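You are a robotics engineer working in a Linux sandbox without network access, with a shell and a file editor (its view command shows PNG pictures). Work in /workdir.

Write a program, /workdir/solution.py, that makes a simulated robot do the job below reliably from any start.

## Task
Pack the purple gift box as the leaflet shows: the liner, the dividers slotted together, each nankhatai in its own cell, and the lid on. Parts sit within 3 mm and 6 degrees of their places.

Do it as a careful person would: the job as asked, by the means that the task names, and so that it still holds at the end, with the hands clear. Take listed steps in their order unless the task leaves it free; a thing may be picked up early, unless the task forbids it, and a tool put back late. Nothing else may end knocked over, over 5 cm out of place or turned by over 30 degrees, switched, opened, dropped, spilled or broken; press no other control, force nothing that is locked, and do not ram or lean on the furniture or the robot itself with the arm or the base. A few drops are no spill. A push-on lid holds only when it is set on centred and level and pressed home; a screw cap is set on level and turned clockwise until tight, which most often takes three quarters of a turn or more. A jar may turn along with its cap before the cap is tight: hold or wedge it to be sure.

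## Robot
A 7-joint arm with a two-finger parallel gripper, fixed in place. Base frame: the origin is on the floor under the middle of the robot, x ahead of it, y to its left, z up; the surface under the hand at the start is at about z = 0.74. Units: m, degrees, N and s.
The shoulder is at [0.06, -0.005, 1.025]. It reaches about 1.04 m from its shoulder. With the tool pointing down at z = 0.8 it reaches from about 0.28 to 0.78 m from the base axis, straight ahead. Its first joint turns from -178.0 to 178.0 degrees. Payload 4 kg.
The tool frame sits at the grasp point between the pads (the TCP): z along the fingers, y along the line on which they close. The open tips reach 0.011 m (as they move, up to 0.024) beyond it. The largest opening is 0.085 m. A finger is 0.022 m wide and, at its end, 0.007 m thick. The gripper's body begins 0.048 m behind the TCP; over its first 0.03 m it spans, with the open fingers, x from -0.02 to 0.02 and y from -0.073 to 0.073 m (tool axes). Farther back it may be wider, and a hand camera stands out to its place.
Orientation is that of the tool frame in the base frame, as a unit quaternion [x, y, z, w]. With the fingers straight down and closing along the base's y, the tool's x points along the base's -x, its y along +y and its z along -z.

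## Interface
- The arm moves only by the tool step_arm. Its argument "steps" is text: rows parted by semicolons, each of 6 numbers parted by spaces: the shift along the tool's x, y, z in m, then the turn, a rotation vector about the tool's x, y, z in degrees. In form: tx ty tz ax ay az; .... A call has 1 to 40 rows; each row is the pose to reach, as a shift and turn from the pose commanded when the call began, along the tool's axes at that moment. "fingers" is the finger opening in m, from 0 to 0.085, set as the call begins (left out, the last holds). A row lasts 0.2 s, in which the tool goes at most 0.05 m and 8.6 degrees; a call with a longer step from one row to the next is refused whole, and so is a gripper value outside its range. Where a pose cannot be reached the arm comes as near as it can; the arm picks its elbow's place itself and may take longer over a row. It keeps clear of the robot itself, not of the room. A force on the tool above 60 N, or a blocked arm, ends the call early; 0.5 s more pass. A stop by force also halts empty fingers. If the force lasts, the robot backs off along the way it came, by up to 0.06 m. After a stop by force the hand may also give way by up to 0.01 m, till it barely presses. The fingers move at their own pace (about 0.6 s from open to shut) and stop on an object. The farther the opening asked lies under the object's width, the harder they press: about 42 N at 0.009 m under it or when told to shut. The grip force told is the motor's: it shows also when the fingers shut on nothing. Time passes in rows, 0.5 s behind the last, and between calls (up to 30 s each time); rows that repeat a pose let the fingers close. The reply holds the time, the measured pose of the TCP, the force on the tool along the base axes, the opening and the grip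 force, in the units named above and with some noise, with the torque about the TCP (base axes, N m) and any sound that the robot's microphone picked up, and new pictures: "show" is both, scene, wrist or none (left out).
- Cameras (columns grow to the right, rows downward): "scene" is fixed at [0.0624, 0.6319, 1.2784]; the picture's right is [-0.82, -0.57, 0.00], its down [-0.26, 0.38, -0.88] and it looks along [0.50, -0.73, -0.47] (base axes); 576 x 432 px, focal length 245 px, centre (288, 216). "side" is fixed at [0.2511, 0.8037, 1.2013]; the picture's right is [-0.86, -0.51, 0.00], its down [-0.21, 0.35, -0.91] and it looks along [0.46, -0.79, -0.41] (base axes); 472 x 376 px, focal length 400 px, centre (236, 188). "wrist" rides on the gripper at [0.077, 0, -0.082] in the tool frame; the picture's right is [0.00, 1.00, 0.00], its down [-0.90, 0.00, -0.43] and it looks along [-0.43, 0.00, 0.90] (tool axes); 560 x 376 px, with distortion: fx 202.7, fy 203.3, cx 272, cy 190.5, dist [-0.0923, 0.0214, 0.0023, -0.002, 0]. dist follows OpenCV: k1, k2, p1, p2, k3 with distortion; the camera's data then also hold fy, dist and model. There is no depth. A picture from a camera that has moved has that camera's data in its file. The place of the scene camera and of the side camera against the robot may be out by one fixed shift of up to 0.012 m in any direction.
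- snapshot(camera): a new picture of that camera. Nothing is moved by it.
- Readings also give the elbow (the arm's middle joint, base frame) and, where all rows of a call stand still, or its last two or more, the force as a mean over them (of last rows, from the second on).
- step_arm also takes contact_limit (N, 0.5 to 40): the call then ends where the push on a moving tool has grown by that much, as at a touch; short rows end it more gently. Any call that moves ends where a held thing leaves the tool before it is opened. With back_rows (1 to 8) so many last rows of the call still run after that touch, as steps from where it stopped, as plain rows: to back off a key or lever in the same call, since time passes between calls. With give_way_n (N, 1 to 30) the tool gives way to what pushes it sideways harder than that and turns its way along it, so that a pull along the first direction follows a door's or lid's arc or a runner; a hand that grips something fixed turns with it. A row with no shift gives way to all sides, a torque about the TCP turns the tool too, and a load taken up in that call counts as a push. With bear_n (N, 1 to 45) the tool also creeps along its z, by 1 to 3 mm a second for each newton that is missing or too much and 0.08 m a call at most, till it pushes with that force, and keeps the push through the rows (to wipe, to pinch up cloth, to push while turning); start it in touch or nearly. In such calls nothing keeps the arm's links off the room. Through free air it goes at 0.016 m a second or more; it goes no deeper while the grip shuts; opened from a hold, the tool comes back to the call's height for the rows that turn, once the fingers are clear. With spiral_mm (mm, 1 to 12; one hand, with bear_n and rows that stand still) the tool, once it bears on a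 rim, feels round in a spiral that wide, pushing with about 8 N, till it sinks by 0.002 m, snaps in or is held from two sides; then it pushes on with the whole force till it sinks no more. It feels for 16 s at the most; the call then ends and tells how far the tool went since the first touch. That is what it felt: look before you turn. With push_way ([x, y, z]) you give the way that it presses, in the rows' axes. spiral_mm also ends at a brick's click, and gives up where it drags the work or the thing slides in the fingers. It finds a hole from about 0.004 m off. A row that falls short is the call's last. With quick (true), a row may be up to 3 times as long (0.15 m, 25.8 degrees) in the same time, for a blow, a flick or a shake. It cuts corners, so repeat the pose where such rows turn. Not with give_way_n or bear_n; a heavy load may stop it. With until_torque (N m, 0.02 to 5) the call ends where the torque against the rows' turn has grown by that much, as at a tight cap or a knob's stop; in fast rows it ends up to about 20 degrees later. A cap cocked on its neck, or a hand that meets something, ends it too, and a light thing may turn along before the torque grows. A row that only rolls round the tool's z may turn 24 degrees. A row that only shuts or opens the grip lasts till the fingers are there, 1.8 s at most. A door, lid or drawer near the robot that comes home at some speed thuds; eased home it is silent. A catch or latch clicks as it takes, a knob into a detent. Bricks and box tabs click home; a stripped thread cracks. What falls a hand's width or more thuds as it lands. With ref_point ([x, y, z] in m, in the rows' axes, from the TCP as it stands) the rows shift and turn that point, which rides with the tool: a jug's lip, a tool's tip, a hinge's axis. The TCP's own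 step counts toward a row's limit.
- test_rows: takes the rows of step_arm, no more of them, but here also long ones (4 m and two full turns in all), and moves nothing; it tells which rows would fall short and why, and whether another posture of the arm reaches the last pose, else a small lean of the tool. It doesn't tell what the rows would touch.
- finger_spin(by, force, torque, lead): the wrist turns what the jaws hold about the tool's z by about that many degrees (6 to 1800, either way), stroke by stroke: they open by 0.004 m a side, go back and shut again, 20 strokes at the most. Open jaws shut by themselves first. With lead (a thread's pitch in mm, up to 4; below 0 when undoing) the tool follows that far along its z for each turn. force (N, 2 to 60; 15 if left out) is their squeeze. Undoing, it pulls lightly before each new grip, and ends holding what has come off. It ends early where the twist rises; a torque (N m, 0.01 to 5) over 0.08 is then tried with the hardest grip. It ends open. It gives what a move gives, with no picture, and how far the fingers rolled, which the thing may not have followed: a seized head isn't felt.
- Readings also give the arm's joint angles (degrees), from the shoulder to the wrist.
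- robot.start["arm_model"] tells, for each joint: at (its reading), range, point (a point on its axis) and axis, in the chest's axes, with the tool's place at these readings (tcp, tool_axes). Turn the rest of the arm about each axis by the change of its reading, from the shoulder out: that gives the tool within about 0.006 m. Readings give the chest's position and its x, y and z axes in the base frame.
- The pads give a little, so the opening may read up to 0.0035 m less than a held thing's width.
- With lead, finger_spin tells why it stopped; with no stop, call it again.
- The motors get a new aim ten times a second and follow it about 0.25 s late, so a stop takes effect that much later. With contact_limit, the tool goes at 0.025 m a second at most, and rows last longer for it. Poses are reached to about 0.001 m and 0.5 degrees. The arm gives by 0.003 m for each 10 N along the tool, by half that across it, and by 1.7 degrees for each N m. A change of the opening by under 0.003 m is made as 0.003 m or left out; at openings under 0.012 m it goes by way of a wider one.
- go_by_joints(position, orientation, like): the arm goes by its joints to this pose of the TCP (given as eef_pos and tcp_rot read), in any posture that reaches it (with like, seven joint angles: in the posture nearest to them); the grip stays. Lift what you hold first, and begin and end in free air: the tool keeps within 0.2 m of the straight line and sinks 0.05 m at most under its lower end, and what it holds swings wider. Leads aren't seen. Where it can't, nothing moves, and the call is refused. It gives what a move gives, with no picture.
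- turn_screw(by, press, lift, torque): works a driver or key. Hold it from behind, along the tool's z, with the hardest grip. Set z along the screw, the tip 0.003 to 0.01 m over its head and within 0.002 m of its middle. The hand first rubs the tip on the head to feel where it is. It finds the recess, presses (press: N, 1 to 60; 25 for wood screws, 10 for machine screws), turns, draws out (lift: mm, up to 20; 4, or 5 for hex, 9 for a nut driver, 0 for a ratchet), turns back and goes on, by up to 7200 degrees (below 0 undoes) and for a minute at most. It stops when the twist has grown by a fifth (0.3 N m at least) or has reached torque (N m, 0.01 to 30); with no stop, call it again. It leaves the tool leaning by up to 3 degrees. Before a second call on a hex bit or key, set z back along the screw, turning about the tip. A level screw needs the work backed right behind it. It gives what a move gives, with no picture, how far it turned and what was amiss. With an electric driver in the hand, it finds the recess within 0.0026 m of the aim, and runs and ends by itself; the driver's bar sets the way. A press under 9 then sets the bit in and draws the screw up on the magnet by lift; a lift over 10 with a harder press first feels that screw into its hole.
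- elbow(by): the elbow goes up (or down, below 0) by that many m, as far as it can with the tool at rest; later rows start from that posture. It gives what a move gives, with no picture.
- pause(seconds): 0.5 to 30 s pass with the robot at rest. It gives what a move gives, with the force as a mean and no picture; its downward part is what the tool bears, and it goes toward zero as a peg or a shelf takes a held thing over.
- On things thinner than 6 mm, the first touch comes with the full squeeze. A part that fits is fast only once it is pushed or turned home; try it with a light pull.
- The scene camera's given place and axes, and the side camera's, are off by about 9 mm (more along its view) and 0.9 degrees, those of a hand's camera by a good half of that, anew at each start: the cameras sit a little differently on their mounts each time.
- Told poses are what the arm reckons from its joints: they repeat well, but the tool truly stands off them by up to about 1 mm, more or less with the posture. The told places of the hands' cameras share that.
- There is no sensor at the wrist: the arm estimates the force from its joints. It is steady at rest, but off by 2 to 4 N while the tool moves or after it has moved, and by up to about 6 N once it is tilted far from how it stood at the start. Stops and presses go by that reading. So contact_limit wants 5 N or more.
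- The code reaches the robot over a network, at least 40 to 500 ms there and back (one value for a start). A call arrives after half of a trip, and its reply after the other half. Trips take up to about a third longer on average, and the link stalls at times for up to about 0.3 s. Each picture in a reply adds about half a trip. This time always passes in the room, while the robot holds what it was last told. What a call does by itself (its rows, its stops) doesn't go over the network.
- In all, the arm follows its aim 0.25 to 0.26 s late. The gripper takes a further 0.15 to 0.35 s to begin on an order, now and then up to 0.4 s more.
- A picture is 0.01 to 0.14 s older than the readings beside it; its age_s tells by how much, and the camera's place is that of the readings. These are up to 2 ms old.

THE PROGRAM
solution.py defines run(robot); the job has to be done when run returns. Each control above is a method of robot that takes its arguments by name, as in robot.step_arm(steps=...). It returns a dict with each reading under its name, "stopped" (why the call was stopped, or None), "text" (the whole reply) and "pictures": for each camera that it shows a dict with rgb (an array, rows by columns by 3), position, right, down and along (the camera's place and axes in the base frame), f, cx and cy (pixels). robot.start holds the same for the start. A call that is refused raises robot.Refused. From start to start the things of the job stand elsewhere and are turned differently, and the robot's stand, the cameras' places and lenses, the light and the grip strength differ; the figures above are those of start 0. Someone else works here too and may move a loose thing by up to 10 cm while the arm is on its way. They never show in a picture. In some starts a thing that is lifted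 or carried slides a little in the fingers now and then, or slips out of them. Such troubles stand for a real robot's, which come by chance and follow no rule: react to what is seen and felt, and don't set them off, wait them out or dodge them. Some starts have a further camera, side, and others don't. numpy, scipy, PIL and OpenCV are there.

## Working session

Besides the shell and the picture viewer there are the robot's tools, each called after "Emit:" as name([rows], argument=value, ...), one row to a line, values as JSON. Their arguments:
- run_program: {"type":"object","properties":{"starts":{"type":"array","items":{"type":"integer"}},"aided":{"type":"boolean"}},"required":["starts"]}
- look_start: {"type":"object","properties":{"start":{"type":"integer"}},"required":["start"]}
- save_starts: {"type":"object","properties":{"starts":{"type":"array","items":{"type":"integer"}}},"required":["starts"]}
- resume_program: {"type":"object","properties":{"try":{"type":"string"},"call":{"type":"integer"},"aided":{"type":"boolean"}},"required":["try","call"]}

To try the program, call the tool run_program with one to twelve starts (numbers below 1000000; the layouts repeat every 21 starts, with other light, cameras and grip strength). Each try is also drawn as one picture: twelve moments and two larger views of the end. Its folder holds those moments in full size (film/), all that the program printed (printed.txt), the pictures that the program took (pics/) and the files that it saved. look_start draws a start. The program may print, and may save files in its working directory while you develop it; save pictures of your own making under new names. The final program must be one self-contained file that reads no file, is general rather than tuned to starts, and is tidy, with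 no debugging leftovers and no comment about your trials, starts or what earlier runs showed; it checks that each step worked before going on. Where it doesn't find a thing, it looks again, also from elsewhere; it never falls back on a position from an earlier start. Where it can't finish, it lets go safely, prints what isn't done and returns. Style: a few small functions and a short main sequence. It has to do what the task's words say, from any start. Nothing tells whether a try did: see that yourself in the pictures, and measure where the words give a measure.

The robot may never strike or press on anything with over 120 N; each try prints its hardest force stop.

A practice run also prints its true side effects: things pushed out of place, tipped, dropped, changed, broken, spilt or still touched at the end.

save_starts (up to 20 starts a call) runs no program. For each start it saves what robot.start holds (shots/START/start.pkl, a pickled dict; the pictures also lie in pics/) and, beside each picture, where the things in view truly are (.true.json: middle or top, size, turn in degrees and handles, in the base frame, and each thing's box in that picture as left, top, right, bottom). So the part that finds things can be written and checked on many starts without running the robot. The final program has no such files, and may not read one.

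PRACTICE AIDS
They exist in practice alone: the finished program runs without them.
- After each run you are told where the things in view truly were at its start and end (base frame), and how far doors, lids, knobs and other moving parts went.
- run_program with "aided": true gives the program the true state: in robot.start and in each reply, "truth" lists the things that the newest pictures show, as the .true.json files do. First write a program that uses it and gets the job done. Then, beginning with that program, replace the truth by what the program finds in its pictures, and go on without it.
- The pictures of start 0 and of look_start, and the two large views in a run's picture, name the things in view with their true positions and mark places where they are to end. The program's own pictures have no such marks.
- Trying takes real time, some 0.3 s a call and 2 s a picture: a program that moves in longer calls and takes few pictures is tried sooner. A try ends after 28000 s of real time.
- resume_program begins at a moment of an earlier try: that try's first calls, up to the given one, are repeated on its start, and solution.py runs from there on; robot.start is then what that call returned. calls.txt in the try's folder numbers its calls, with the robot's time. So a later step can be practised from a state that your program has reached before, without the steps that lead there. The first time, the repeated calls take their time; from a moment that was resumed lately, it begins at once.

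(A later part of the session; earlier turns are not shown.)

```bash
cd /workdir && wc -l src/*.py dev/e2.py dev/tail.py && cat src/a_geom.py src/b_view.py
```

```text
  139 src/a_geom.py
  149 src/b_view.py
  167 src/c_edges.py
  118 src/d_arm.py
  126 src/e_bench.py
  165 src/f_parts.py
  215 src/g_cakes.py
   26 dev/e2.py
   40 dev/tail.py
 1145 total
"""Packs the gift box: liner, long and short dividers, twelve nankhatai, lid."""
from functools import cache

import cv2
import numpy as np
from scipy.ndimage import gaussian_filter1d, map_coordinates
from scipy.optimize import least_squares
from scipy.spatial.transform import Rotation

# ---------------------------------------------------------------- the parts (m)
TABLE = 0.74
BOX = (0.220, 0.168, 0.016)
LINER = (0.2126, 0.1606, 0.024)
LID = (0.220, 0.168, 0.023)
LONG, SHORT = (0.205, 0.002, 0.018), (0.153, 0.002, 0.018)
RACK = (0.21, 0.14, 0.006)
LEAFLET = (0.427, 0.30)
SLOPE = np.array([0.0, 0.5, 0.866])  # up the leaflet's face, in its own frame
CAKE = (0.042, 0.042, 0.028)
WALL, FLOOR = 0.003, 0.004
PITCH = 0.052
UP = np.array([0.0, 0.0, 1.0])


class Trouble(Exception):
    """A step that did not work."""


# ---------------------------------------------------------------- poses as 4 x 4 matrices
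def pose(p=(0, 0, 0), turn=(0, 0, 0)):
    """A shift and a turn (rotation vector, degrees)."""
    T = np.eye(4)
    T[:3, :3] = Rotation.from_rotvec(turn, degrees=True).as_matrix()
    T[:3, 3] = p
    return T


def level(p, yaw):
    return pose(p, (0, 0, yaw))


def hand(p, heading, lean=0.0):
    """The tool with its camera side toward heading, the fingers leaning that way from straight down."""
    return level(p, heading) @ pose(turn=(0, -lean, 0)) @ pose(turn=(180, 0, 0))


def pinch(p, heading, lean, gap):
    """The tool with its finger tips, at this opening, on either side of p."""
    return hand(p, heading, lean) @ pose((0, 0, -tip_of(gap)))


def inv(T):
    return np.linalg.inv(T)


def at(T, points):
    return np.asarray(points, float) @ T[:3, :3].T + T[:3, 3]


def raised(T, dz):
    return pose((0, 0, dz)) @ T


def turn_of(T):
    return Rotation.from_matrix(T[:3, :3]).as_rotvec(degrees=True)


def yaw_of(T):
    return np.degrees(np.arctan2(T[1, 0], T[0, 0]))


def tilt_of(T):
    return np.degrees(np.arccos(min(T[2, 2], 1.0)))


def wrap(angle, period=360.0):
    return (angle + period / 2) % period - period / 2


def norm(v):
    return np.linalg.norm(v, axis=-1)


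def tip_of(gap):
    """How far the finger tips reach beyond the TCP at this opening."""
    return np.sqrt(0.0575 ** 2 - (gap / 2 - 0.0057) ** 2) - 0.033


def hand_blocks(gap):
    """The fingers, their links and the palm as (low, high) corners in the tool frame."""
    y, z = gap / 2, tip_of(gap)
    blocks = [((-0.02, -0.04, -0.085), (0.02, 0.04, -0.048))]
    for x, y0, y1, z0, z1 in ((0.011, y, y + 0.008, z - 0.018, z), (0.011, y, y + 0.013, z - 0.036, z - 0.018),
                              (0.0195, y - 0.002, y + 0.03, z - 0.06, z - 0.036),
                              (0.0195, min(y, 0.012), 0.073, -0.085, z - 0.052)):
        blocks += [((-x, y0, z0), (x, y1, z1)), ((-x, -y1, z0), (x, -y0, z1))]
    return blocks


@cache
def hand_points(gap):
    """Points all over the hand, its camera and the wrist."""
    blocks = hand_blocks(gap) + [((0.04, -0.025, -0.115), (0.112, 0.025, -0.068)),
                                 ((-0.058, -0.02, -0.125), (0.04, 0.02, -0.082)),
                                 ((0.0, -0.046, -0.16), (0.085, 0.046, -0.125)),
                                 ((-0.042, -0.042, -0.3), (0.042, 0.042, -0.085))]
    points = []
    for low, high in blocks:
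        spacing = 0.006 if high[2] > -0.02 else 0.014
        ticks = [np.linspace(a, b, 2 + int((b - a) / spacing)) for a, b in zip(low, high)]
        grid = np.stack(np.meshgrid(*ticks), -1).reshape(-1, 3)
        points.append(grid[np.any((grid == low) | (grid == high), 1)])
    return np.concatenate(points)


def corners(size):
    return np.array([(x * size[0] / 2, y * size[1] / 2, 0) for x in (-1, 1) for y in (-1, 1)])


def solid_blocks(size):
    return [((-size[0] / 2, -size[1] / 2, 0), (size[0] / 2, size[1] / 2, size[2]))]


def wall_blocks(size):
    a, b, h = size[0] / 2, size[1] / 2, size[2]
    return [((-a, -b, 0), (a, WALL - b, h)), ((-a, b - WALL, 0), (a, b, h)),
            ((-a, -b, 0), (WALL - a, b, h)), ((a - WALL, -b, 0), (a, b, h))]


def shadowed(eye, points, T, blocks, margin):
    """Which points the blocks (in frame T) hide from the eye."""
    origin = at(inv(T), eye)
    way = at(inv(T), points) - origin + 1e-12
    hit = np.zeros(way.shape[:-1], bool)
    for low, high in blocks:
        a, b = (np.array(low) - margin - origin) / way, (np.array(high) + margin - origin) / way
        near, far = np.minimum(a, b).max(-1), np.maximum(a, b).min(-1)
        hit |= (near < far) & (near < 1) & (far > 0)
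    return hit


# ---------------------------------------------------------------- pictures
class Eye:
    """The hand camera's mount and white balance, both refined while the job runs."""

    def __init__(self):
        self.told = self.mount = pose((0.077, 0, -0.0817), (0, -25.5, 0)) @ pose(turn=(0, 0, 90))
        self.white = np.ones(3, np.float32)


def tool_of(reply):
    return pose(reply['eef_pos'], Rotation.from_quat(reply['tcp_rot']).as_rotvec(degrees=True))


def camera_of(picture):
    axes = np.c_[picture['right'], picture['down'], picture['along']]
    return pose(picture['position'], Rotation.from_matrix(axes).as_rotvec(degrees=True))


def chroma(rgb):
    """Log ratios red/green and blue/green, and the log of green."""
    logs = np.log(rgb + 6)
    return logs[..., 0] - logs[..., 1], logs[..., 2] - logs[..., 1], logs[..., 1]


class View:
    """A picture of the hand camera, with the tool's pose."""

    def __init__(self, reply, eye):
        self.picture, self.eye = reply['pictures']['wrist'], eye
        self.raw = self.picture['rgb'].astype(np.float32)
        self.gap = reply['finger_gap']
        self.reading = tool_of(reply)

    @property
    def tool(self):
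        T = camera_of(self.picture) @ inv(self.eye.told)  # the camera's axes are told more finely
        T[:3, 3] = self.reading[:3, 3]
        return T

    @property
    def camera(self):
        return self.tool @ self.eye.mount

    @property
    def rgb(self):
        return (self.raw + 6) * self.eye.white - 6

    def pixels(self, local):
        """Pixels of points given in the camera's frame; far outside for those behind it."""
        p = self.picture
        depth = np.maximum(local[..., 2], 1e-3)
        x, y = local[..., 0] / depth, local[..., 1] / depth
        k1, k2, p1, p2, k3 = p.get('dist', np.zeros(5))
        r = x * x + y * y
        s = 1 + r * (k1 + r * (k2 + r * k3))
        return np.stack([p['cx'] + p['f'] * (x * s + 2 * p1 * x * y + p2 * (r + 2 * x * x)),
                         p['cy'] + p.get('fy', p['f']) * (y * s + p1 * (r + 2 * y * y) + 2 * p2 * x * y)], -1)

    def project(self, points):
        return self.pixels(at(inv(self.camera), points))

    def framed(self, points, border=4):
        uv = self.project(points)
        return np.all((uv > border) & (uv < np.array(self.raw.shape[1::-1]) - 1 - border), -1)

    def sees(self, points, screens=(), border=4):
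        """Which points are in the picture and hidden neither by the hand nor by screens (pose, blocks, margin)."""
        seen = self.framed(points, border)
        for T, blocks, margin in [(self.tool, hand_blocks(self.gap), 0.002), *screens]:
            seen[seen] = ~shadowed(self.camera[:3, 3], points[seen], T, blocks, margin)
        return seen

    def sample(self, image, points):
        uv = np.clip(self.project(points), -9, 9999).astype(np.float32)
        return cv2.remap(image, uv[..., 0], uv[..., 1], cv2.INTER_LINEAR)

    def colours(self):
        """Masks of the colours that the things have."""
        a, b, light = chroma(np.maximum(cv2.GaussianBlur(self.rgb, (0, 0), 0.8), 0))
        table = (np.hypot(a + 0.15, b + 0.07) < 0.1) & (a < -0.07) & (light > 3.5)
        light = light - (np.median(light[table]) if table.sum() > 2000 else 4.8)
        return dict(
            table=table,
            purple=(a > 0.15) & (b > 0.3 * a) & (light < -0.25),
            gold=(b < -0.35) & (a > -0.02) & (a < -0.3 * b),
            knob=(b < -0.8) & (a > 0.25),
            wood=(a > 0.1) & (b < -1.05 * a) & (b > -3 * a) & (b > -0.7),
            pistachio=(b < -0.3) & (a < -0.02),
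            rose=(a > 0.2) & (b > -0.25 * a) & ((b < 0.3 * a) & (light > -0.7) | (a > 0.55) & (b < 0.45 * a)),
            cocoa=(a > 0.14) & (b < -0.3 * a) & (b > -1.05 * a) & (light < -0.1))


def balance(eye, views):
    """Sets the white balance by the green table top."""
    a, b, light = chroma(np.concatenate([cv2.blur(v.raw, (5, 5))[::3, ::3] for v in views]))
    green = (a < -0.02) & (a > -0.4) & (a + b < -0.12) & (b > -0.35) & (light > 3.8)
    if green.sum() < 500:
        raise Trouble('the table is not in view')
    eye.white = np.exp([-0.15 - np.median(a[green]), 0, -0.07 - np.median(b[green])]).astype(np.float32)


class Plan:
    """Colour masks of several views, laid over a level plane and seen from above."""

    def __init__(self, views, centre, half, height, step):
        self.step = step
        ticks = np.arange(-half, half, step)
        x, y = np.meshgrid(centre[0] + ticks, centre[1] + ticks)
        self.points = np.dstack([x, y, np.full_like(x, height)])
        self.masks, total = {}, 1e-6
        for view in views:
            weight = view.sees(self.points) / norm(self.points - view.camera[:3, 3]) ** 6
            total = total + weight
            for name, mask in view.colours().items():
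                self.masks[name] = self.masks.get(name, 0) + weight * view.sample(mask.astype(np.float32), self.points)
        self.masks = {name: (mask / total).astype(np.float32) for name, mask in self.masks.items()}
        self.seen = (total > 1e-5).astype(np.float32)

    def rectangle(self, terms, size):
        """The level pose and score of the best match. A term is (image, from, to, weight): the image's mean
        over the band between these two distances outside the rectangle's outline."""
        n = int(np.hypot(*size[:2]) / 2 / self.step) + 8
        x, y = np.meshgrid(*[np.arange(-n, n + 1) * self.step] * 2)
        best = (None, -np.inf)
        for yaw in range(0, 180, 3):
            c, s = np.cos(np.radians(yaw)), np.sin(np.radians(yaw))
            out = np.maximum(abs(c * x + s * y) - size[0] / 2, abs(c * y - s * x) - size[1] / 2)
            score = 0
            for image, lo, hi, weight in terms:
                band = ((out > lo) & (out <= hi)).astype(np.float32)
                score = score + weight * cv2.filter2D(image, -1, band / band.sum(), borderType=cv2.BORDER_CONSTANT)
            i = np.unravel_index(score.argmax(), score.shape)
            if score[i] > best[1]:
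                best = (level((*self.points[i][:2], TABLE), yaw), score[i])
        return best

    def find(self, name):
        m = self.masks
        size, least, terms = {
            'box': (BOX, 0.7, [(m['purple'], -1, 0, 1), (m['purple'], 0.004, 0.016, -0.5), (m['knob'], -1, -0.06, -3)]),
            'lid': (LID, 0.9, [(m['purple'], -0.05, 0, 1), (m['purple'], 0.004, 0.016, -0.5), (m['knob'], -1, -0.06, 2)]),
            'liner': (LINER, 0.2, [(m['gold'], -0.007, 0.004, 1), (m['gold'], -1, -0.025, -1)]),
            'rack': (RACK, 0.4, [(m['wood'], -1, 0, 1), (m['wood'], 0.004, 0.016, -1), (m['table'], 0.004, 0.016, 0.2)]),
        }[name]
        T, score = self.rectangle(terms, size)
        self.score = score
        return T if score > least else None
```

```bash
cd /workdir && cat src/c_edges.py src/d_arm.py
```

```text
# ---------------------------------------------------------------- fitting parts to their edges
GREEN, GREENISH, YELLOW, GOLD, WHITE = (0, 1, 0), (-0.6, 1, -0.4), (0.6, 0.4, -1), (1, 0, -0.5), (0, 0, 1)
PURPLE, LIGHT, PAPER = (0.7, 0, 0.7), (0.3, 0.4, 0.3), (1, -0.6, 0)


class Edge:
    """Points on a part's edge. The channel rises toward `across`; with a width, it is a bright strip.
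    The edge counts only where the camera is on the side that `side` points to."""

    def __init__(self, points, along, across, channel, width=0.0, side=(0, 0, 0)):
        self.points = np.array(points, float).reshape(-1, 3)
        self.along, self.across, self.side = (np.broadcast_to(np.array(v, float), self.points.shape)
                                              for v in (along, across, side))
        self.channel, self.width = np.array(channel, np.float32), width


def outline(size, z, channel, inset=0.0, rise=1, side=0, width=0.0):
    """The four sides of a rectangle; rise and side are +1 for outward and -1 for inward."""
    edges = []
    for out in np.array([(1, 0, 0), (-1, 0, 0), (0, 1, 0), (0, -1, 0)]):
        along = np.cross(UP, out)
        reach, half = abs(out[:2]) @ size[:2] / 2 - inset, abs(along[:2]) @ size[:2] / 2 - inset - 0.007
        points = out * reach + UP * z + np.outer(np.linspace(-half, half, int(half / 0.002)), along)
        edges.append(Edge(points, along, out * rise, channel, width, out * side))
    return edges


def find_edge(view, T, edge, window, screens):
    """Looks across an edge for it: the part's points that are in sight, where they show, the normals
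    in the picture, and which of them were found."""
    world, R = at(T, edge.points), T[:3, :3]
    keep = np.sum((view.camera[:3, 3] - world) * (edge.side @ R.T), 1) >= 0.01 * norm(edge.side)
    keep[keep] = view.sees(world[keep], screens)
    if not keep.any():
        return None
    world = world[keep]
    uv = view.project(world)
    tangent = view.project(world + 1e-4 * edge.along[keep] @ R.T) - uv
    tangent /= norm(tangent)[:, None]
    normal = tangent[:, ::-1] * (1, -1)
    scale = np.sum((view.project(world + 1e-4 * edge.across[keep] @ R.T) - uv) * normal, 1) / 1e-4
    normal *= np.sign(scale)[:, None]
    half = np.maximum(abs(scale) * edge.width / 2, 0.9) * (edge.width > 0)
    steps = np.arange(-window, window + 0.01, 0.25)
    image = view.rgb @ edge.channel

    def slope(shift):
        s = np.arange(-window - 2, window + 2.01, 0.25) + shift[:, None]
        grid = (uv[:, None, None] + s[..., None, None] * normal[:, None, None]
                + np.arange(-1, 2)[:, None] * tangent[:, None, None])
        profile = map_coordinates(image, [grid[..., 1], grid[..., 0]], order=1, mode='nearest').mean(2)
        return 4 * gaussian_filter1d(profile, 2, axis=1, order=1)[:, 8:-8]

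    flanks = [slope(-half), -slope(half)] if edge.width else [slope(half)]
    score = np.min(flanks, 0) + 0.3 * np.mean(flanks, 0)
    peak = (score * (1 - 0.3 * (steps / window) ** 2)).argmax(1)
    rows, offset, found = np.arange(len(uv)), 0, True
    for flank in flanks:
        near = np.where(abs(np.arange(len(steps)) - peak[:, None]) <= 3, flank, -np.inf).argmax(1)
        i = np.clip(near, 1, len(steps) - 2)
        a, b, c = flank[rows, i - 1], flank[rows, i], flank[rows, i + 1]
        found = found & (b > 2.5) & (b >= a) & (b >= c)
        offset = offset + (steps[i] + np.clip(0.125 * (a - c) / np.minimum(a - 2 * b + c, -1e-6), -0.2, 0.2))
    return edge.points[keep], uv + normal * (offset / len(flanks))[:, None], normal, found


class Sighting:
    """All the edge points of a part that one view shows."""

    def __init__(self, view, T, edges, window, screens=()):
        hits = [h for h in (find_edge(view, T, e, window, screens) for e in edges) if h]
        hits.append((np.zeros((0, 3)), np.zeros((0, 2)), np.zeros((0, 2)), np.zeros(0, bool)))
        points, uv, normal, found = (np.concatenate(column) for column in zip(*hits))
        self.view, self.expected = view, len(points)
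        self.points, self.uv, self.normal = points[found], uv[found], normal[found]

    def errors(self, in_camera):
        return np.sum((self.view.pixels(at(in_camera, self.points)) - self.uv) * self.normal, 1)

    def share(self, T):
        """The share of the expected points that lie where this pose puts them."""
        return np.sum(abs(self.errors(inv(self.view.camera) @ T)) < 0.8) / max(self.expected, 12)


def nudge(x):
    """A pose from millimetres and degrees."""
    return pose(np.asarray(x[:3]) / 1000, x[3:6])


def solve(errors, x, slack, window):
    """Robust least squares of pixel errors, with x held near zero within its slack."""
    scale = max(0.25, window / 6)

    def cost(x):
        e = errors(x)
        return np.r_[np.sign(e) * np.sqrt(np.log1p((e / scale) ** 2)) * scale, x / slack]
    return least_squares(cost, x, x_scale=np.minimum(slack, 1), max_nfev=15).x


FLAT = np.array([30, 30, 1e-3, 1e-3, 1e-3, 10])
STANDING = np.array([30, 30, 2, 0.3, 0.3, 10])
LOOSE = np.array([30, 30, 20, 10, 10, 10])


def fit(view, T, edges, slack=FLAT, screens=(), windows=(7, 4, 2, 1.5)):
    """The pose near T that best explains a part's edges, and the share of edge points that agree."""
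    x, in_camera = np.zeros(6), inv(view.camera) @ T
    for window in windows:
        sighting = Sighting(view, T @ nudge(x), edges, window, screens)
        x = solve(lambda x: sighting.errors(in_camera @ nudge(x)), x, slack, window)
    return T @ nudge(x), sighting.share(T @ nudge(x))


def shell_edges(size):
    """The outline of a purple box or lid against the table."""
    return outline(size, size[2], GREENISH, side=-1) + outline(size, 0, GREEN, side=1)


def divider_edges(size, edge_on):
    """A divider's top with its two ends: a bright strip when seen edge on, else the side away from the camera."""
    half, top = size[0] / 2, size[2]
    x = np.arange(0.008 - half, half - 0.007, 0.002)
    line = np.outer(x[abs(wrap(x - (size == SHORT) * PITCH / 2, PITCH)) > 0.005], (1, 0, 0)) + top * UP
    ends = [Edge([(end * half, 0, top)] * 6, (0, 1, 0), (-end, 0, 0), WHITE) for end in (-1, 1)]
    if edge_on:
        return ends + [Edge(line, (1, 0, 0), (0, 1, 0), WHITE, size[1])]
    return ends + [Edge(line + (0, y * size[1] / 2, 0), (1, 0, 0), (0, -y, 0), WHITE, side=(0, -y, 0)) for y in (-1, 1)]


def leaflet_edges():
    half = LEAFLET[0] / 2
    sides = [Edge((end * half, 0, 0) + np.outer(np.linspace(0.01, 0.15, 30), SLOPE), SLOPE, (-end, 0, 0), PAPER)
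             for end in (-1, 1)]
    return sides + [Edge(np.outer(np.linspace(-half, half, 80), (1, 0, 0)), (1, 0, 0), SLOPE, PAPER)]


BOX_EDGES = (shell_edges(BOX) + outline(BOX, BOX[2], PURPLE, inset=WALL, side=-1)
             + outline(BOX, BOX[2], PURPLE, rise=-1, side=1))
RIM_EDGES = outline(LINER, LINER[2], GOLD, inset=WALL / 2, width=WALL)
LINER_EDGES = (RIM_EDGES + outline(LINER, 0, YELLOW, rise=-1, side=1)
               + outline(LINER, 0, YELLOW, inset=WALL, side=-1))
LID_LINE = outline((0.2, 0.1483), LID[2], LIGHT, width=0.0012)
LID_EDGES = shell_edges(LID) + LID_LINE


def calibrate(eye, views, parts):
    """Refines the camera's mount from views of parts (pose, edges) on the table.
    Gives the parts' poses and the share of edge points that agree."""
    x = np.zeros(7 + 3 * len(parts))
    slack = np.r_[30, 30, 30, 3, 3, 3, 3, [30, 30, 10] * len(parts)]
    tools = [view.tool for view in views]

    def poses(x):
        return [T @ nudge([dx, dy, x[6], 0, 0, yaw]) for (T, _), (dx, dy, yaw) in zip(parts, x[7:].reshape(-1, 3))]

    def errors(x):
        mount, placed = eye.told @ nudge(x), poses(x)
        return np.concatenate([s.errors(inv(tool @ mount) @ T)
                               for tool, row in zip(tools, sightings) for s, T in zip(row, placed)])

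    for window in (12, 8, 5, 3, 2, 1.5):
        sightings = [[Sighting(view, T, edges, window) for T, (_, edges) in zip(poses(x), parts)] for view in views]
        x = solve(errors, x, slack, window)
        eye.mount = eye.told @ nudge(x)
    return poses(x), min(row[0].share(poses(x)[0]) for row in sightings)


# ---------------------------------------------------------------- the arm
HAND_LENGTH = 0.31   # from the wrist's centre to the TCP
REACH = 0.722        # from the shoulder to the wrist's centre, with the elbow still a little bent


class Arm:
    def __init__(self, robot):
        self.robot, self.reply = robot, robot.start
        self.aim = self.tool
        self.eye = Eye()
        self.shoulder = np.array(robot.start['chest position']) + robot.start['arm_model']['point'][1]

    @property
    def tool(self):
        return tool_of(self.reply)

    @property
    def gap(self):
        return self.reply['finger_gap']

    def bearing(self, p):
        return np.degrees(np.arctan2(p[1] - self.shoulder[1], p[0] - self.shoulder[0]))

    def stretch(self, T):
        return norm(at(T, (0, 0, -HAND_LENGTH)) - self.shoulder)

    def reaches(self, *poses, reach=REACH):
        return all(0.3 < self.stretch(T) < reach and abs(self.split(T)[3]) < 135 for T in poses)

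    def drawn_in(self, T):
        """T, shifted on the level toward the shoulder as far as the reach needs."""
        arm = at(T, (0, 0, -HAND_LENGTH)) - self.shoulder
        excess = max(0.0, 1 - np.sqrt(REACH ** 2 - arm[2] ** 2) / norm(arm[:2]))
        return pose((*(-excess * arm[:2]), 0)) @ T

    def polar(self, radius, bearing, z):
        return at(level((*self.shoulder[:2], z), bearing), (radius, 0, 0))

    def split(self, T):
        """A pose as wrist x and y, TCP height, heading from the wrist's bearing, and lean (rotation vector)."""
        wrist = at(T, (0, 0, -HAND_LENGTH))
        axis = np.cross(-UP, T[:3, 2])
        lean = axis / max(norm(axis), 1e-9) * np.degrees(np.arccos(np.clip(-T[2, 2], -1, 1)))
        heading = yaw_of(pose(turn=-lean) @ T)
        return np.r_[wrist[:2], T[2, 3], wrap(heading - self.bearing(wrist)), at(level(np.zeros(3), -heading), lean)]

    def join(self, v):
        T = level(np.zeros(3), self.bearing(v) + v[3]) @ pose(turn=v[4:]) @ pose(turn=(180, 0, 0))
        T[:3, 3] = *(v[:2] + HAND_LENGTH * T[:2, 2]), v[2]
        return T

    def between(self, A, B, pace):
        """Row poses from A to B that stay within reach and never wind the wrist up."""
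        a, b = self.split(A), self.split(B)
        for n in range(1, 400):
            poses = [A] + [self.join(a + (b - a) * (i + 1) / n) for i in range(n)]
            steps = [inv(P) @ Q for P, Q in zip(poses, poses[1:])]
            if all(norm(S[:3, 3]) <= pace * 1.001 and norm(turn_of(S)) <= min(8.2, 400 * pace) for S in steps):
                break
        return poses[1:]

    def step(self, poses, **options):
        """One call. Tells whether it ran to its end."""
        rows = [np.r_[S[:3, 3], turn_of(S)] for S in (inv(self.aim) @ T for T in poses)]
        self.reply = self.robot.step_arm(steps='; '.join(' '.join(f'{v:.6f}' for v in row) for row in rows), **options)
        if self.reply['stopped'] or 'out of reach' in self.reply['text']:
            print('   STOP', self.reply['stopped'], '|', self.reply['text'].split('time:')[0][:200])
            self.aim = self.tool
            return False
        miss = inv(poses[-1]) @ self.tool
        follow = 0.25 * (norm(miss[:3, 3]) < 0.0015)  # keeps the aim from drifting off the robot's own
        self.aim = poses[-1] @ pose(follow * miss[:3, 3], follow * turn_of(miss))
        return True

    def attempt(self, *waypoints, pace=0.045, rest=1, show='none', **options):
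        """Goes through the waypoints. Tells whether it got to the last."""
        poses = [self.aim]
        for T in waypoints:
            poses += self.between(poses[-1], T, pace)
        poses = poses[1:] + [poses[-1]] * rest
        while poses:
            batch, poses = poses[:30], poses[30:]
            if not self.step(batch, show='none' if poses else show, **options):
                return False
        return True

    def move(self, *waypoints, **options):
        if not self.attempt(*waypoints, **options):
            raise Trouble(f"the arm stopped short: {self.reply['stopped'] or 'out of reach'}")

    def look(self, *waypoints, **options):
        self.move(*(waypoints or [self.aim]), rest=2, show='wrist', **options)
        return View(self.reply, self.eye)

    def grip(self, opening):
        self.step([self.aim] * 5, fingers=opening)

    def settle(self, T, points, tolerance=0.0003):
        """The joints stick a little: comes to T afresh until these points of the tool stand true in plan."""
        bias = np.zeros(3)
        for attempt in range(14):
            side = (-1) ** attempt
            aside = pose((0, 0, 0.004)) @ T @ pose((0.002 * side, 0.002 * side, 0), (0, 0, 2.5 * side))
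            self.move(aside, pose(bias) @ T, pace=0.01, rest=2)
            miss = (at(self.tool, points) - at(T, points))[:, :2]
            if abs(miss).max() < tolerance * (1 + attempt / 10):
                break
            bias[:2] -= 0.3 * miss.mean(0)
        print('   settle', attempt, (miss * 1e3).round(2).tolist())

    def unfold(self, T):
        """Goes to T with the elbow up and the wrist in the middle of its range."""
        like = [-self.bearing(T[:3, 3]), 10, 0, 100, 0, 40, 0]
        self.reply = self.robot.go_by_joints(position=T[:3, 3].tolist(), like=like,
                                             orientation=Rotation.from_matrix(T[:3, :3]).as_quat().tolist())
        self.aim = self.tool
```

```bash
cd /workdir && cat src/e_bench.py src/f_parts.py
```

```text
# ---------------------------------------------------------------- the bench: where things are, and ways between them
CARRY = 0.845   # the TCP's height on the way
EDGES = dict(box=BOX_EDGES, liner=LINER_EDGES, lid=LID_EDGES, rim=RIM_EDGES)


class Bench:
    def __init__(self, arm):
        self.arm, self.where = arm, {}
        self.cakes, self.packed = [], []

    def solids(self):
        """The poses and blocks of the things that a hand has to keep clear of."""
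        rim = self.where['rim']
        grid = [(rim @ level((0, y * PITCH, 0), 0), solid_blocks(LONG)) for y in (-0.5, 0.5)]
        grid += [(rim @ level((x * PITCH, 0, 0), 90), solid_blocks(SHORT)) for x in (-1, 0, 1)]
        return grid + [(rim, wall_blocks(LINER)), (raised(rim, -FLOOR), wall_blocks(BOX)),
                       (self.where['rack'], solid_blocks((*RACK[:2], 0.016))), (self.where['lid'], solid_blocks(LID))]

    def overview(self):
        """Pictures of the whole table."""
        arm = self.arm
        bearings = sorted((60, 20, -20), key=lambda b: abs(b - arm.bearing(arm.aim[:3, 3])))
        return [arm.look(hand(arm.polar(0.43, b, 1.1), b, 32)) for b in sorted(bearings, reverse=bearings[0] > 0)]

    def survey(self):
        arm = self.arm
        arm.unfold(hand(arm.polar(0.43, 60, 1.1), 60, 32))
        views = self.overview()
        balance(arm.eye, views)
        plan = Plan(views, (0.6, 0.1), 0.72, TABLE + 0.012, 0.004)
        for name in ('box', 'liner', 'lid', 'rack'):
            self.where[name] = plan.find(name)
            if self.where[name] is None:
                raise Trouble(f'the {name} is not to be seen')
        self.leaflet = find_leaflet(views + self.calibrate(), self.where['box'], self.where['rack'])
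        self.where['lid'][2, 3] = self.where['box'][2, 3]
        return views

    def calibrate(self):
        arm, box = self.arm, self.where['box']
        bearing = arm.bearing(box[:3, 3])
        spot = level(arm.polar(min(norm(box[:2, 3] - arm.shoulder[:2]), 0.72), bearing, 0), bearing)
        views = [arm.look(hand(at(spot, p), bearing + heading, lean)) for p, heading, lean in (
            ((-0.08, 0, 0.89), -100, 0), ((-0.04, -0.04, 0.88), -50, 25), ((-0.01, 0, 0.86), 0, 30),
            ((-0.07, 0, 0.89), 0, 0), ((-0.04, 0.04, 0.88), 50, 25), ((-0.08, 0, 0.89), 100, 0))]
        poses, share = calibrate(arm.eye, views, [(self.where[name], EDGES[name]) for name in ('box', 'liner')])
        self.where['box'], self.where['liner'] = poses
        print('cal', share, (inv(arm.eye.told) @ arm.eye.mount)[:3, 3] * 1e3, poses[0][:3, 3], yaw_of(poses[0]))
        return views

    def track(self, name, view, screens=()):
        """Measures a thing anew in this view. Tells whether it was there."""
        T = self.where[name]
        for fresh in (False, True):
            if fresh:
                found = Plan([view], T[:3, 3], 0.26, T[2, 3] + 0.015, 0.004).find(name.replace('rim', 'liner'))
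                if found is None:
                    return False
                T = level((*found[:2, 3], T[2, 3]), yaw_of(T) + wrap(yaw_of(found) - yaw_of(T), 180))
            fitted, share = fit(view, T, EDGES[name], FLAT, screens, (12, 7, 4, 2, 1.5) if fresh else (7, 4, 2, 1.5))
            print('   track', name, '%.2f' % share, (fitted[:3, 3] - self.where[name][:3, 3]) * 1e3, '%.2f' % wrap(yaw_of(fitted) - yaw_of(self.where[name])))
            if share > 0.6:
                self.where[name] = fitted
                return True
        return False

    def above(self, p, height=0.12):
        """A pose from which the camera looks down on p."""
        bearing = self.arm.bearing(p)
        lean = np.clip(20 + 130 * (norm(p[:2] - self.arm.shoulder[:2]) - 0.75), 20, 50)
        return self.in_front(hand(at(level(p, bearing), (-0.05, 0, height)), bearing, lean))

    def locate(self, name):
        """Goes to look at a thing, and looks for it if it has been moved."""
        for height in (0.14, 0.26):
            if self.track(name, self.look(self.above(self.where[name][:3, 3], height))):
                return self.where[name]
        raise Trouble(f'the {name} is not to be seen')

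    def off_leaflet(self, points):
        """The distance of points from the leaflet and the space behind it."""
        p = at(inv(self.leaflet), points)
        return np.maximum(abs(p[..., 0]) - LEAFLET[0] / 2, p @ np.cross((1, 0, 0), SLOPE))

    def in_front(self, T):
        """T, drawn back until the hand is in reach and in front of the leaflet's plane."""
        ahead = at(inv(self.leaflet) @ T, hand_points(0.085)) @ np.cross((1, 0, 0), SLOPE)
        return self.arm.drawn_in(pose(self.leaflet[:3, 1] * min(0.0, ahead.min() - 0.015) / SLOPE[2]) @ T)

    def way(self, T):
        """Waypoints to T: up, across in front of the leaflet, and down."""
        arm = self.arm
        if norm((inv(arm.aim) @ T)[:3, 3]) < 0.035 and norm(turn_of(inv(arm.aim) @ T)) < 8:
            return [T]
        start, end = (raised(P, max(0.0, CARRY - P[2, 3])) for P in (arm.aim, T))
        points = [arm.drawn_in(start), self.in_front(start), self.in_front(end), arm.drawn_in(end)]
        return [P for P, Q in zip(points, [arm.aim] + points) if not np.allclose(P, Q) and not np.allclose(P, T)] + [T]

    def go(self, T, **options):
        self.arm.move(*self.way(T), **options)

    def look(self, T, **options):
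        return self.arm.look(*self.way(T), **options)


def find_leaflet(views, box, rack):
    """The leaflet's pose. It stands behind the box, as seen from the rack."""
    behind = box if at(inv(box), rack[:3, 3])[1] < 0 else box @ level((0, 0, 0), 180)
    along, up = np.linspace(-1, 1, 15) * LEAFLET[0] / 2, np.linspace(0.01, 0.08, 6)
    rim = [np.outer(along, (1, 0, 0))] + [x * np.array((1, 0, 0)) + np.outer(up, SLOPE) for x in along[[0, -1]]]
    out = np.repeat([-SLOPE, (-1, 0, 0), (1, 0, 0)], [len(r) for r in rim], 0) * 0.008
    poses = np.array([behind @ level((x, y, 0), yaw) for x in np.arange(-0.16, 0.16, 0.008)
                      for y in np.arange(0.08, 0.28, 0.008) for yaw in range(-24, 25, 3)])
    score = 0
    for view in views:
        table = view.colours()['table'].astype(np.float32)
        inner, outer = (np.einsum('nij,kj->nki', poses[:, :3, :3], np.concatenate(rim) + s * out) + poses[:, None, :3, 3]
                        for s in (-1, 1))
        score = score + np.sum((view.sample(table, outer) - view.sample(table, inner)) * view.framed(outer), 1)
    T = poses[score.argmax()]
    view = max(views, key=lambda v: Sighting(v, T, leaflet_edges(), 1).expected)
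    T, share = fit(view, T, leaflet_edges())
    print('leaflet', share, T[:3, 3], yaw_of(T), score.max())
    return T


# ---------------------------------------------------------------- liner, dividers and lid
SLID = np.array([5, 3, 0.01, 0.01, 0.01, 3])  # how a divider may stand off its place in the fingers


def wall_grips(y, z, rise):
    """Pinches on a wall that runs along x, with the lean as their cost."""
    for lean in range(0, 46, 3):
        s = np.sin(np.radians(lean))
        for way in (1, -1):
            yield lean, pinch((0.005 * way * s, y, z + rise * s), 90 - 90 * way, lean, WALL)


class Liner:
    name, base, size, opening = 'liner', 'box', LINER, 0.024
    entry, release = BOX[2] - FLOOR, 0.005   # the heights over its seat at which it meets the box, and is let go
    edges, blocks, slack = LINER_EDGES, wall_blocks(LINER), LOOSE
    grips = [g for y in (-1, 1) for g in wall_grips(y * (LINER[1] - WALL) / 2, LINER[2] - 0.016, 0.011)]

    def seat(self):
        return pose((0, 0, FLOOR))

    def aside(self, held):
        return np.array((0.014, 0.013 * np.sign(held[1, 3]), 0))

    def find(self, bench):
        return bench.locate('liner')


def knob_grips():
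    for lean in range(15, 64, 3):
        centre = (0, 0, LID[2] + 0.011 + 0.007 * np.sin(np.radians(lean)))
        for heading in range(0, 360, 10):
            yield lean, hand(centre, heading, lean) @ pose((0, 0, 0.007 - tip_of(0.03)))


class Lid:
    name, base, size, opening = 'lid', 'rim', LID, 0.055
    entry, release = FLOOR + LINER[2] - BOX[2], 0.0
    edges, blocks, slack = LID_LINE, solid_blocks(LID), LOOSE
    grips = list(knob_grips())

    def seat(self):
        return pose((0, 0, BOX[2] - FLOOR))

    def aside(self, held):
        return np.array((-0.035, 0, 0))

    def find(self, bench):
        return bench.locate('lid')


class Divider:
    base, opening, entry, release, slack = 'rim', 0.016, LINER[2], 0.0005, SLID

    def __init__(self, size, place):
        self.size, self.place = size, place
        self.name = 'long divider' if size == LONG else 'short divider'
        self.edges, self.blocks = divider_edges(size, True), solid_blocks(size)
        self.grips = list(wall_grips(0, size[2] - 0.013, 0.009))

    def seat(self):
        return level((0, self.place, 0), 0) if self.size == LONG else level((self.place, 0, 0), 90)

    def aside(self, held):
        return np.zeros(3)

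    def find(self, bench):
        rack = bench.where['rack']
        view = bench.look(bench.above(rack[:3, 3], 0.12))
        rack = Plan([view], rack[:3, 3], 0.26, TABLE + 0.006, 0.004).find('rack')
        if rack is None:
            raise Trouble('the rack is not to be seen')
        rack[2, 3] = bench.where['box'][2, 3]
        bench.where['rack'] = rack
        return divider_in(view, rack, self.size)


def divider_in(view, rack, size):
    """The pose of a divider of this size that stands in the rack."""
    a, b, light = chroma(view.rgb)
    x, y = np.meshgrid(np.arange(-0.13, 0.13, 0.002), np.arange(-0.08, 0.08, 0.001))
    count = round(size[0] / 0.002)
    kernel = np.r_[[-1] * 6, [1] * count, [-1] * 6].astype(np.float32)[None] / count
    best = (0.7, None)
    for yaw in np.arange(-6, 6.1, 0.5):
        frame = rack @ level((0, 0, RACK[2]), yaw)
        blue = view.sample(b + light, at(frame, np.dstack([x, y, 0 * x + size[2]])))
        ridge = np.tanh(np.clip(blue - np.maximum(np.roll(blue, 3, 0), np.roll(blue, -3, 0)), 0, 1) / 0.25)
        score = cv2.filter2D(ridge, -1, kernel, borderType=cv2.BORDER_CONSTANT)
        i = np.unravel_index(score.argmax(), score.shape)
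        if score[i] > best[0]:
            best = (score[i], frame @ pose((x[i], y[i], 0)))
    print('   divider', best[0], best[1] is not None and (best[1][:3, 3], yaw_of(best[1])))
    if best[1] is None:
        raise Trouble('no such divider stands in the rack')
    return best[1]


def choose_grip(bench, part, source):
    """The part's pose in the tool frame and its seat, for the easiest grip that serves at both ends."""
    arm, options = bench.arm, []
    seats = [part.seat(), part.seat() @ level((0, 0, 0), 180)]
    seat = min(seats, key=lambda seat: abs(yaw_of(inv(source) @ bench.where[part.base] @ seat)))
    for lean, grip in part.grips:
        for seat in seats if isinstance(part, Divider) else [seat]:
            ends = source @ grip, bench.where[part.base] @ seat @ grip
            poses = [*ends, raised(ends[0], 0.035), raised(ends[1], part.entry + 0.012)]
            if arm.reaches(*poses, reach=REACH + 0.01):
                stretch = [arm.stretch(T) for T in poses]
                cost = (lean + 3000 * max(0.0, max(stretch) - REACH + 0.01) + 30 * np.mean(stretch)
                        + 0.04 * sum(abs(arm.split(T)[3]) for T in ends))
                options.append((cost, ends, inv(grip), seat))
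    for cost, ends, held, seat in sorted(options, key=lambda option: option[0]):
        if min(bench.off_leaflet(at(T, hand_points(part.opening))).min() for T in ends) > 0.008:
            print('   grip', '%.1f' % cost, [(round(arm.stretch(T), 3), arm.split(T)[3:].round(0)) for T in ends])
            return held, seat
    raise Trouble(f'the {part.name} is out of reach')


def take(bench, part):
    arm = bench.arm
    source = part.find(bench)
    held, seat = choose_grip(bench, part, source)
    view = bench.look(raised(source, 0.035) @ inv(held), fingers=part.opening)
    fitted, share = fit(view, source, part.edges)
    print('   take', part.name, '%.2f' % share, (inv(source) @ fitted)[:3, 3] * 1e3, fitted[:3, 3], yaw_of(fitted))
    source = fitted
    arm.move(raised(source, 0.016) @ inv(held))
    arm.move(source @ inv(held), contact_limit=10)
    arm.grip(0.0)
    held = inv(arm.tool) @ source
    print('   gap', arm.gap, arm.reply['finger_force'])
    arm.move(raised(arm.aim, 0.03), pace=0.01)
    return held, seat


def measure(view, part, held):
    fitted, share = fit(view, view.tool @ held, part.edges, part.slack)
    change = inv(view.tool @ held) @ fitted
    print('   held', '%.2f' % share, change[:3, 3] * 1e3, turn_of(change))
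    return inv(view.tool) @ fitted


def insert(bench, part, held, seat):
    arm = bench.arm
    hover = raised(bench.where[part.base] @ seat, part.entry + 0.012) @ inv(held)
    aside = at(level(np.zeros(3), yaw_of(hover)), part.aside(held) * (1, -1, 1))
    view = bench.look(arm.drawn_in(pose(aside) @ hover) if aside.any() else hover)
    held = measure(view, part, held)
    bench.track(part.base, view, [(view.tool @ held, part.blocks, 0.001)])
    goal = bench.where[part.base] @ seat
    points = at(held, corners(part.size))
    arm.move(raised(goal, part.entry + 0.008) @ inv(held))
    arm.settle(raised(goal, part.entry + 0.003) @ inv(held), points, 0.0004)
    h = part.entry + 0.003
    for new in (part.release,):
        ok = arm.attempt(raised(arm.aim, new - h), pace=0.003, contact_limit=8, rest=2, show='wrist')
        h = new
        view = View(arm.reply, arm.eye)
        print('  down', h, ok, arm.reply['wrist_force'], ((at(arm.tool, points) - at(raised(goal, h), corners(part.size))) @ goal[:3, :3] * 1e3).round(2)[[0, 3]].tolist())
        measure(view, part, held)
    arm.grip(0.014 if part.name != 'lid' else 0.05)
    arm.move(arm.drawn_in(raised(arm.aim, 0.03)), pace=0.015)
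```

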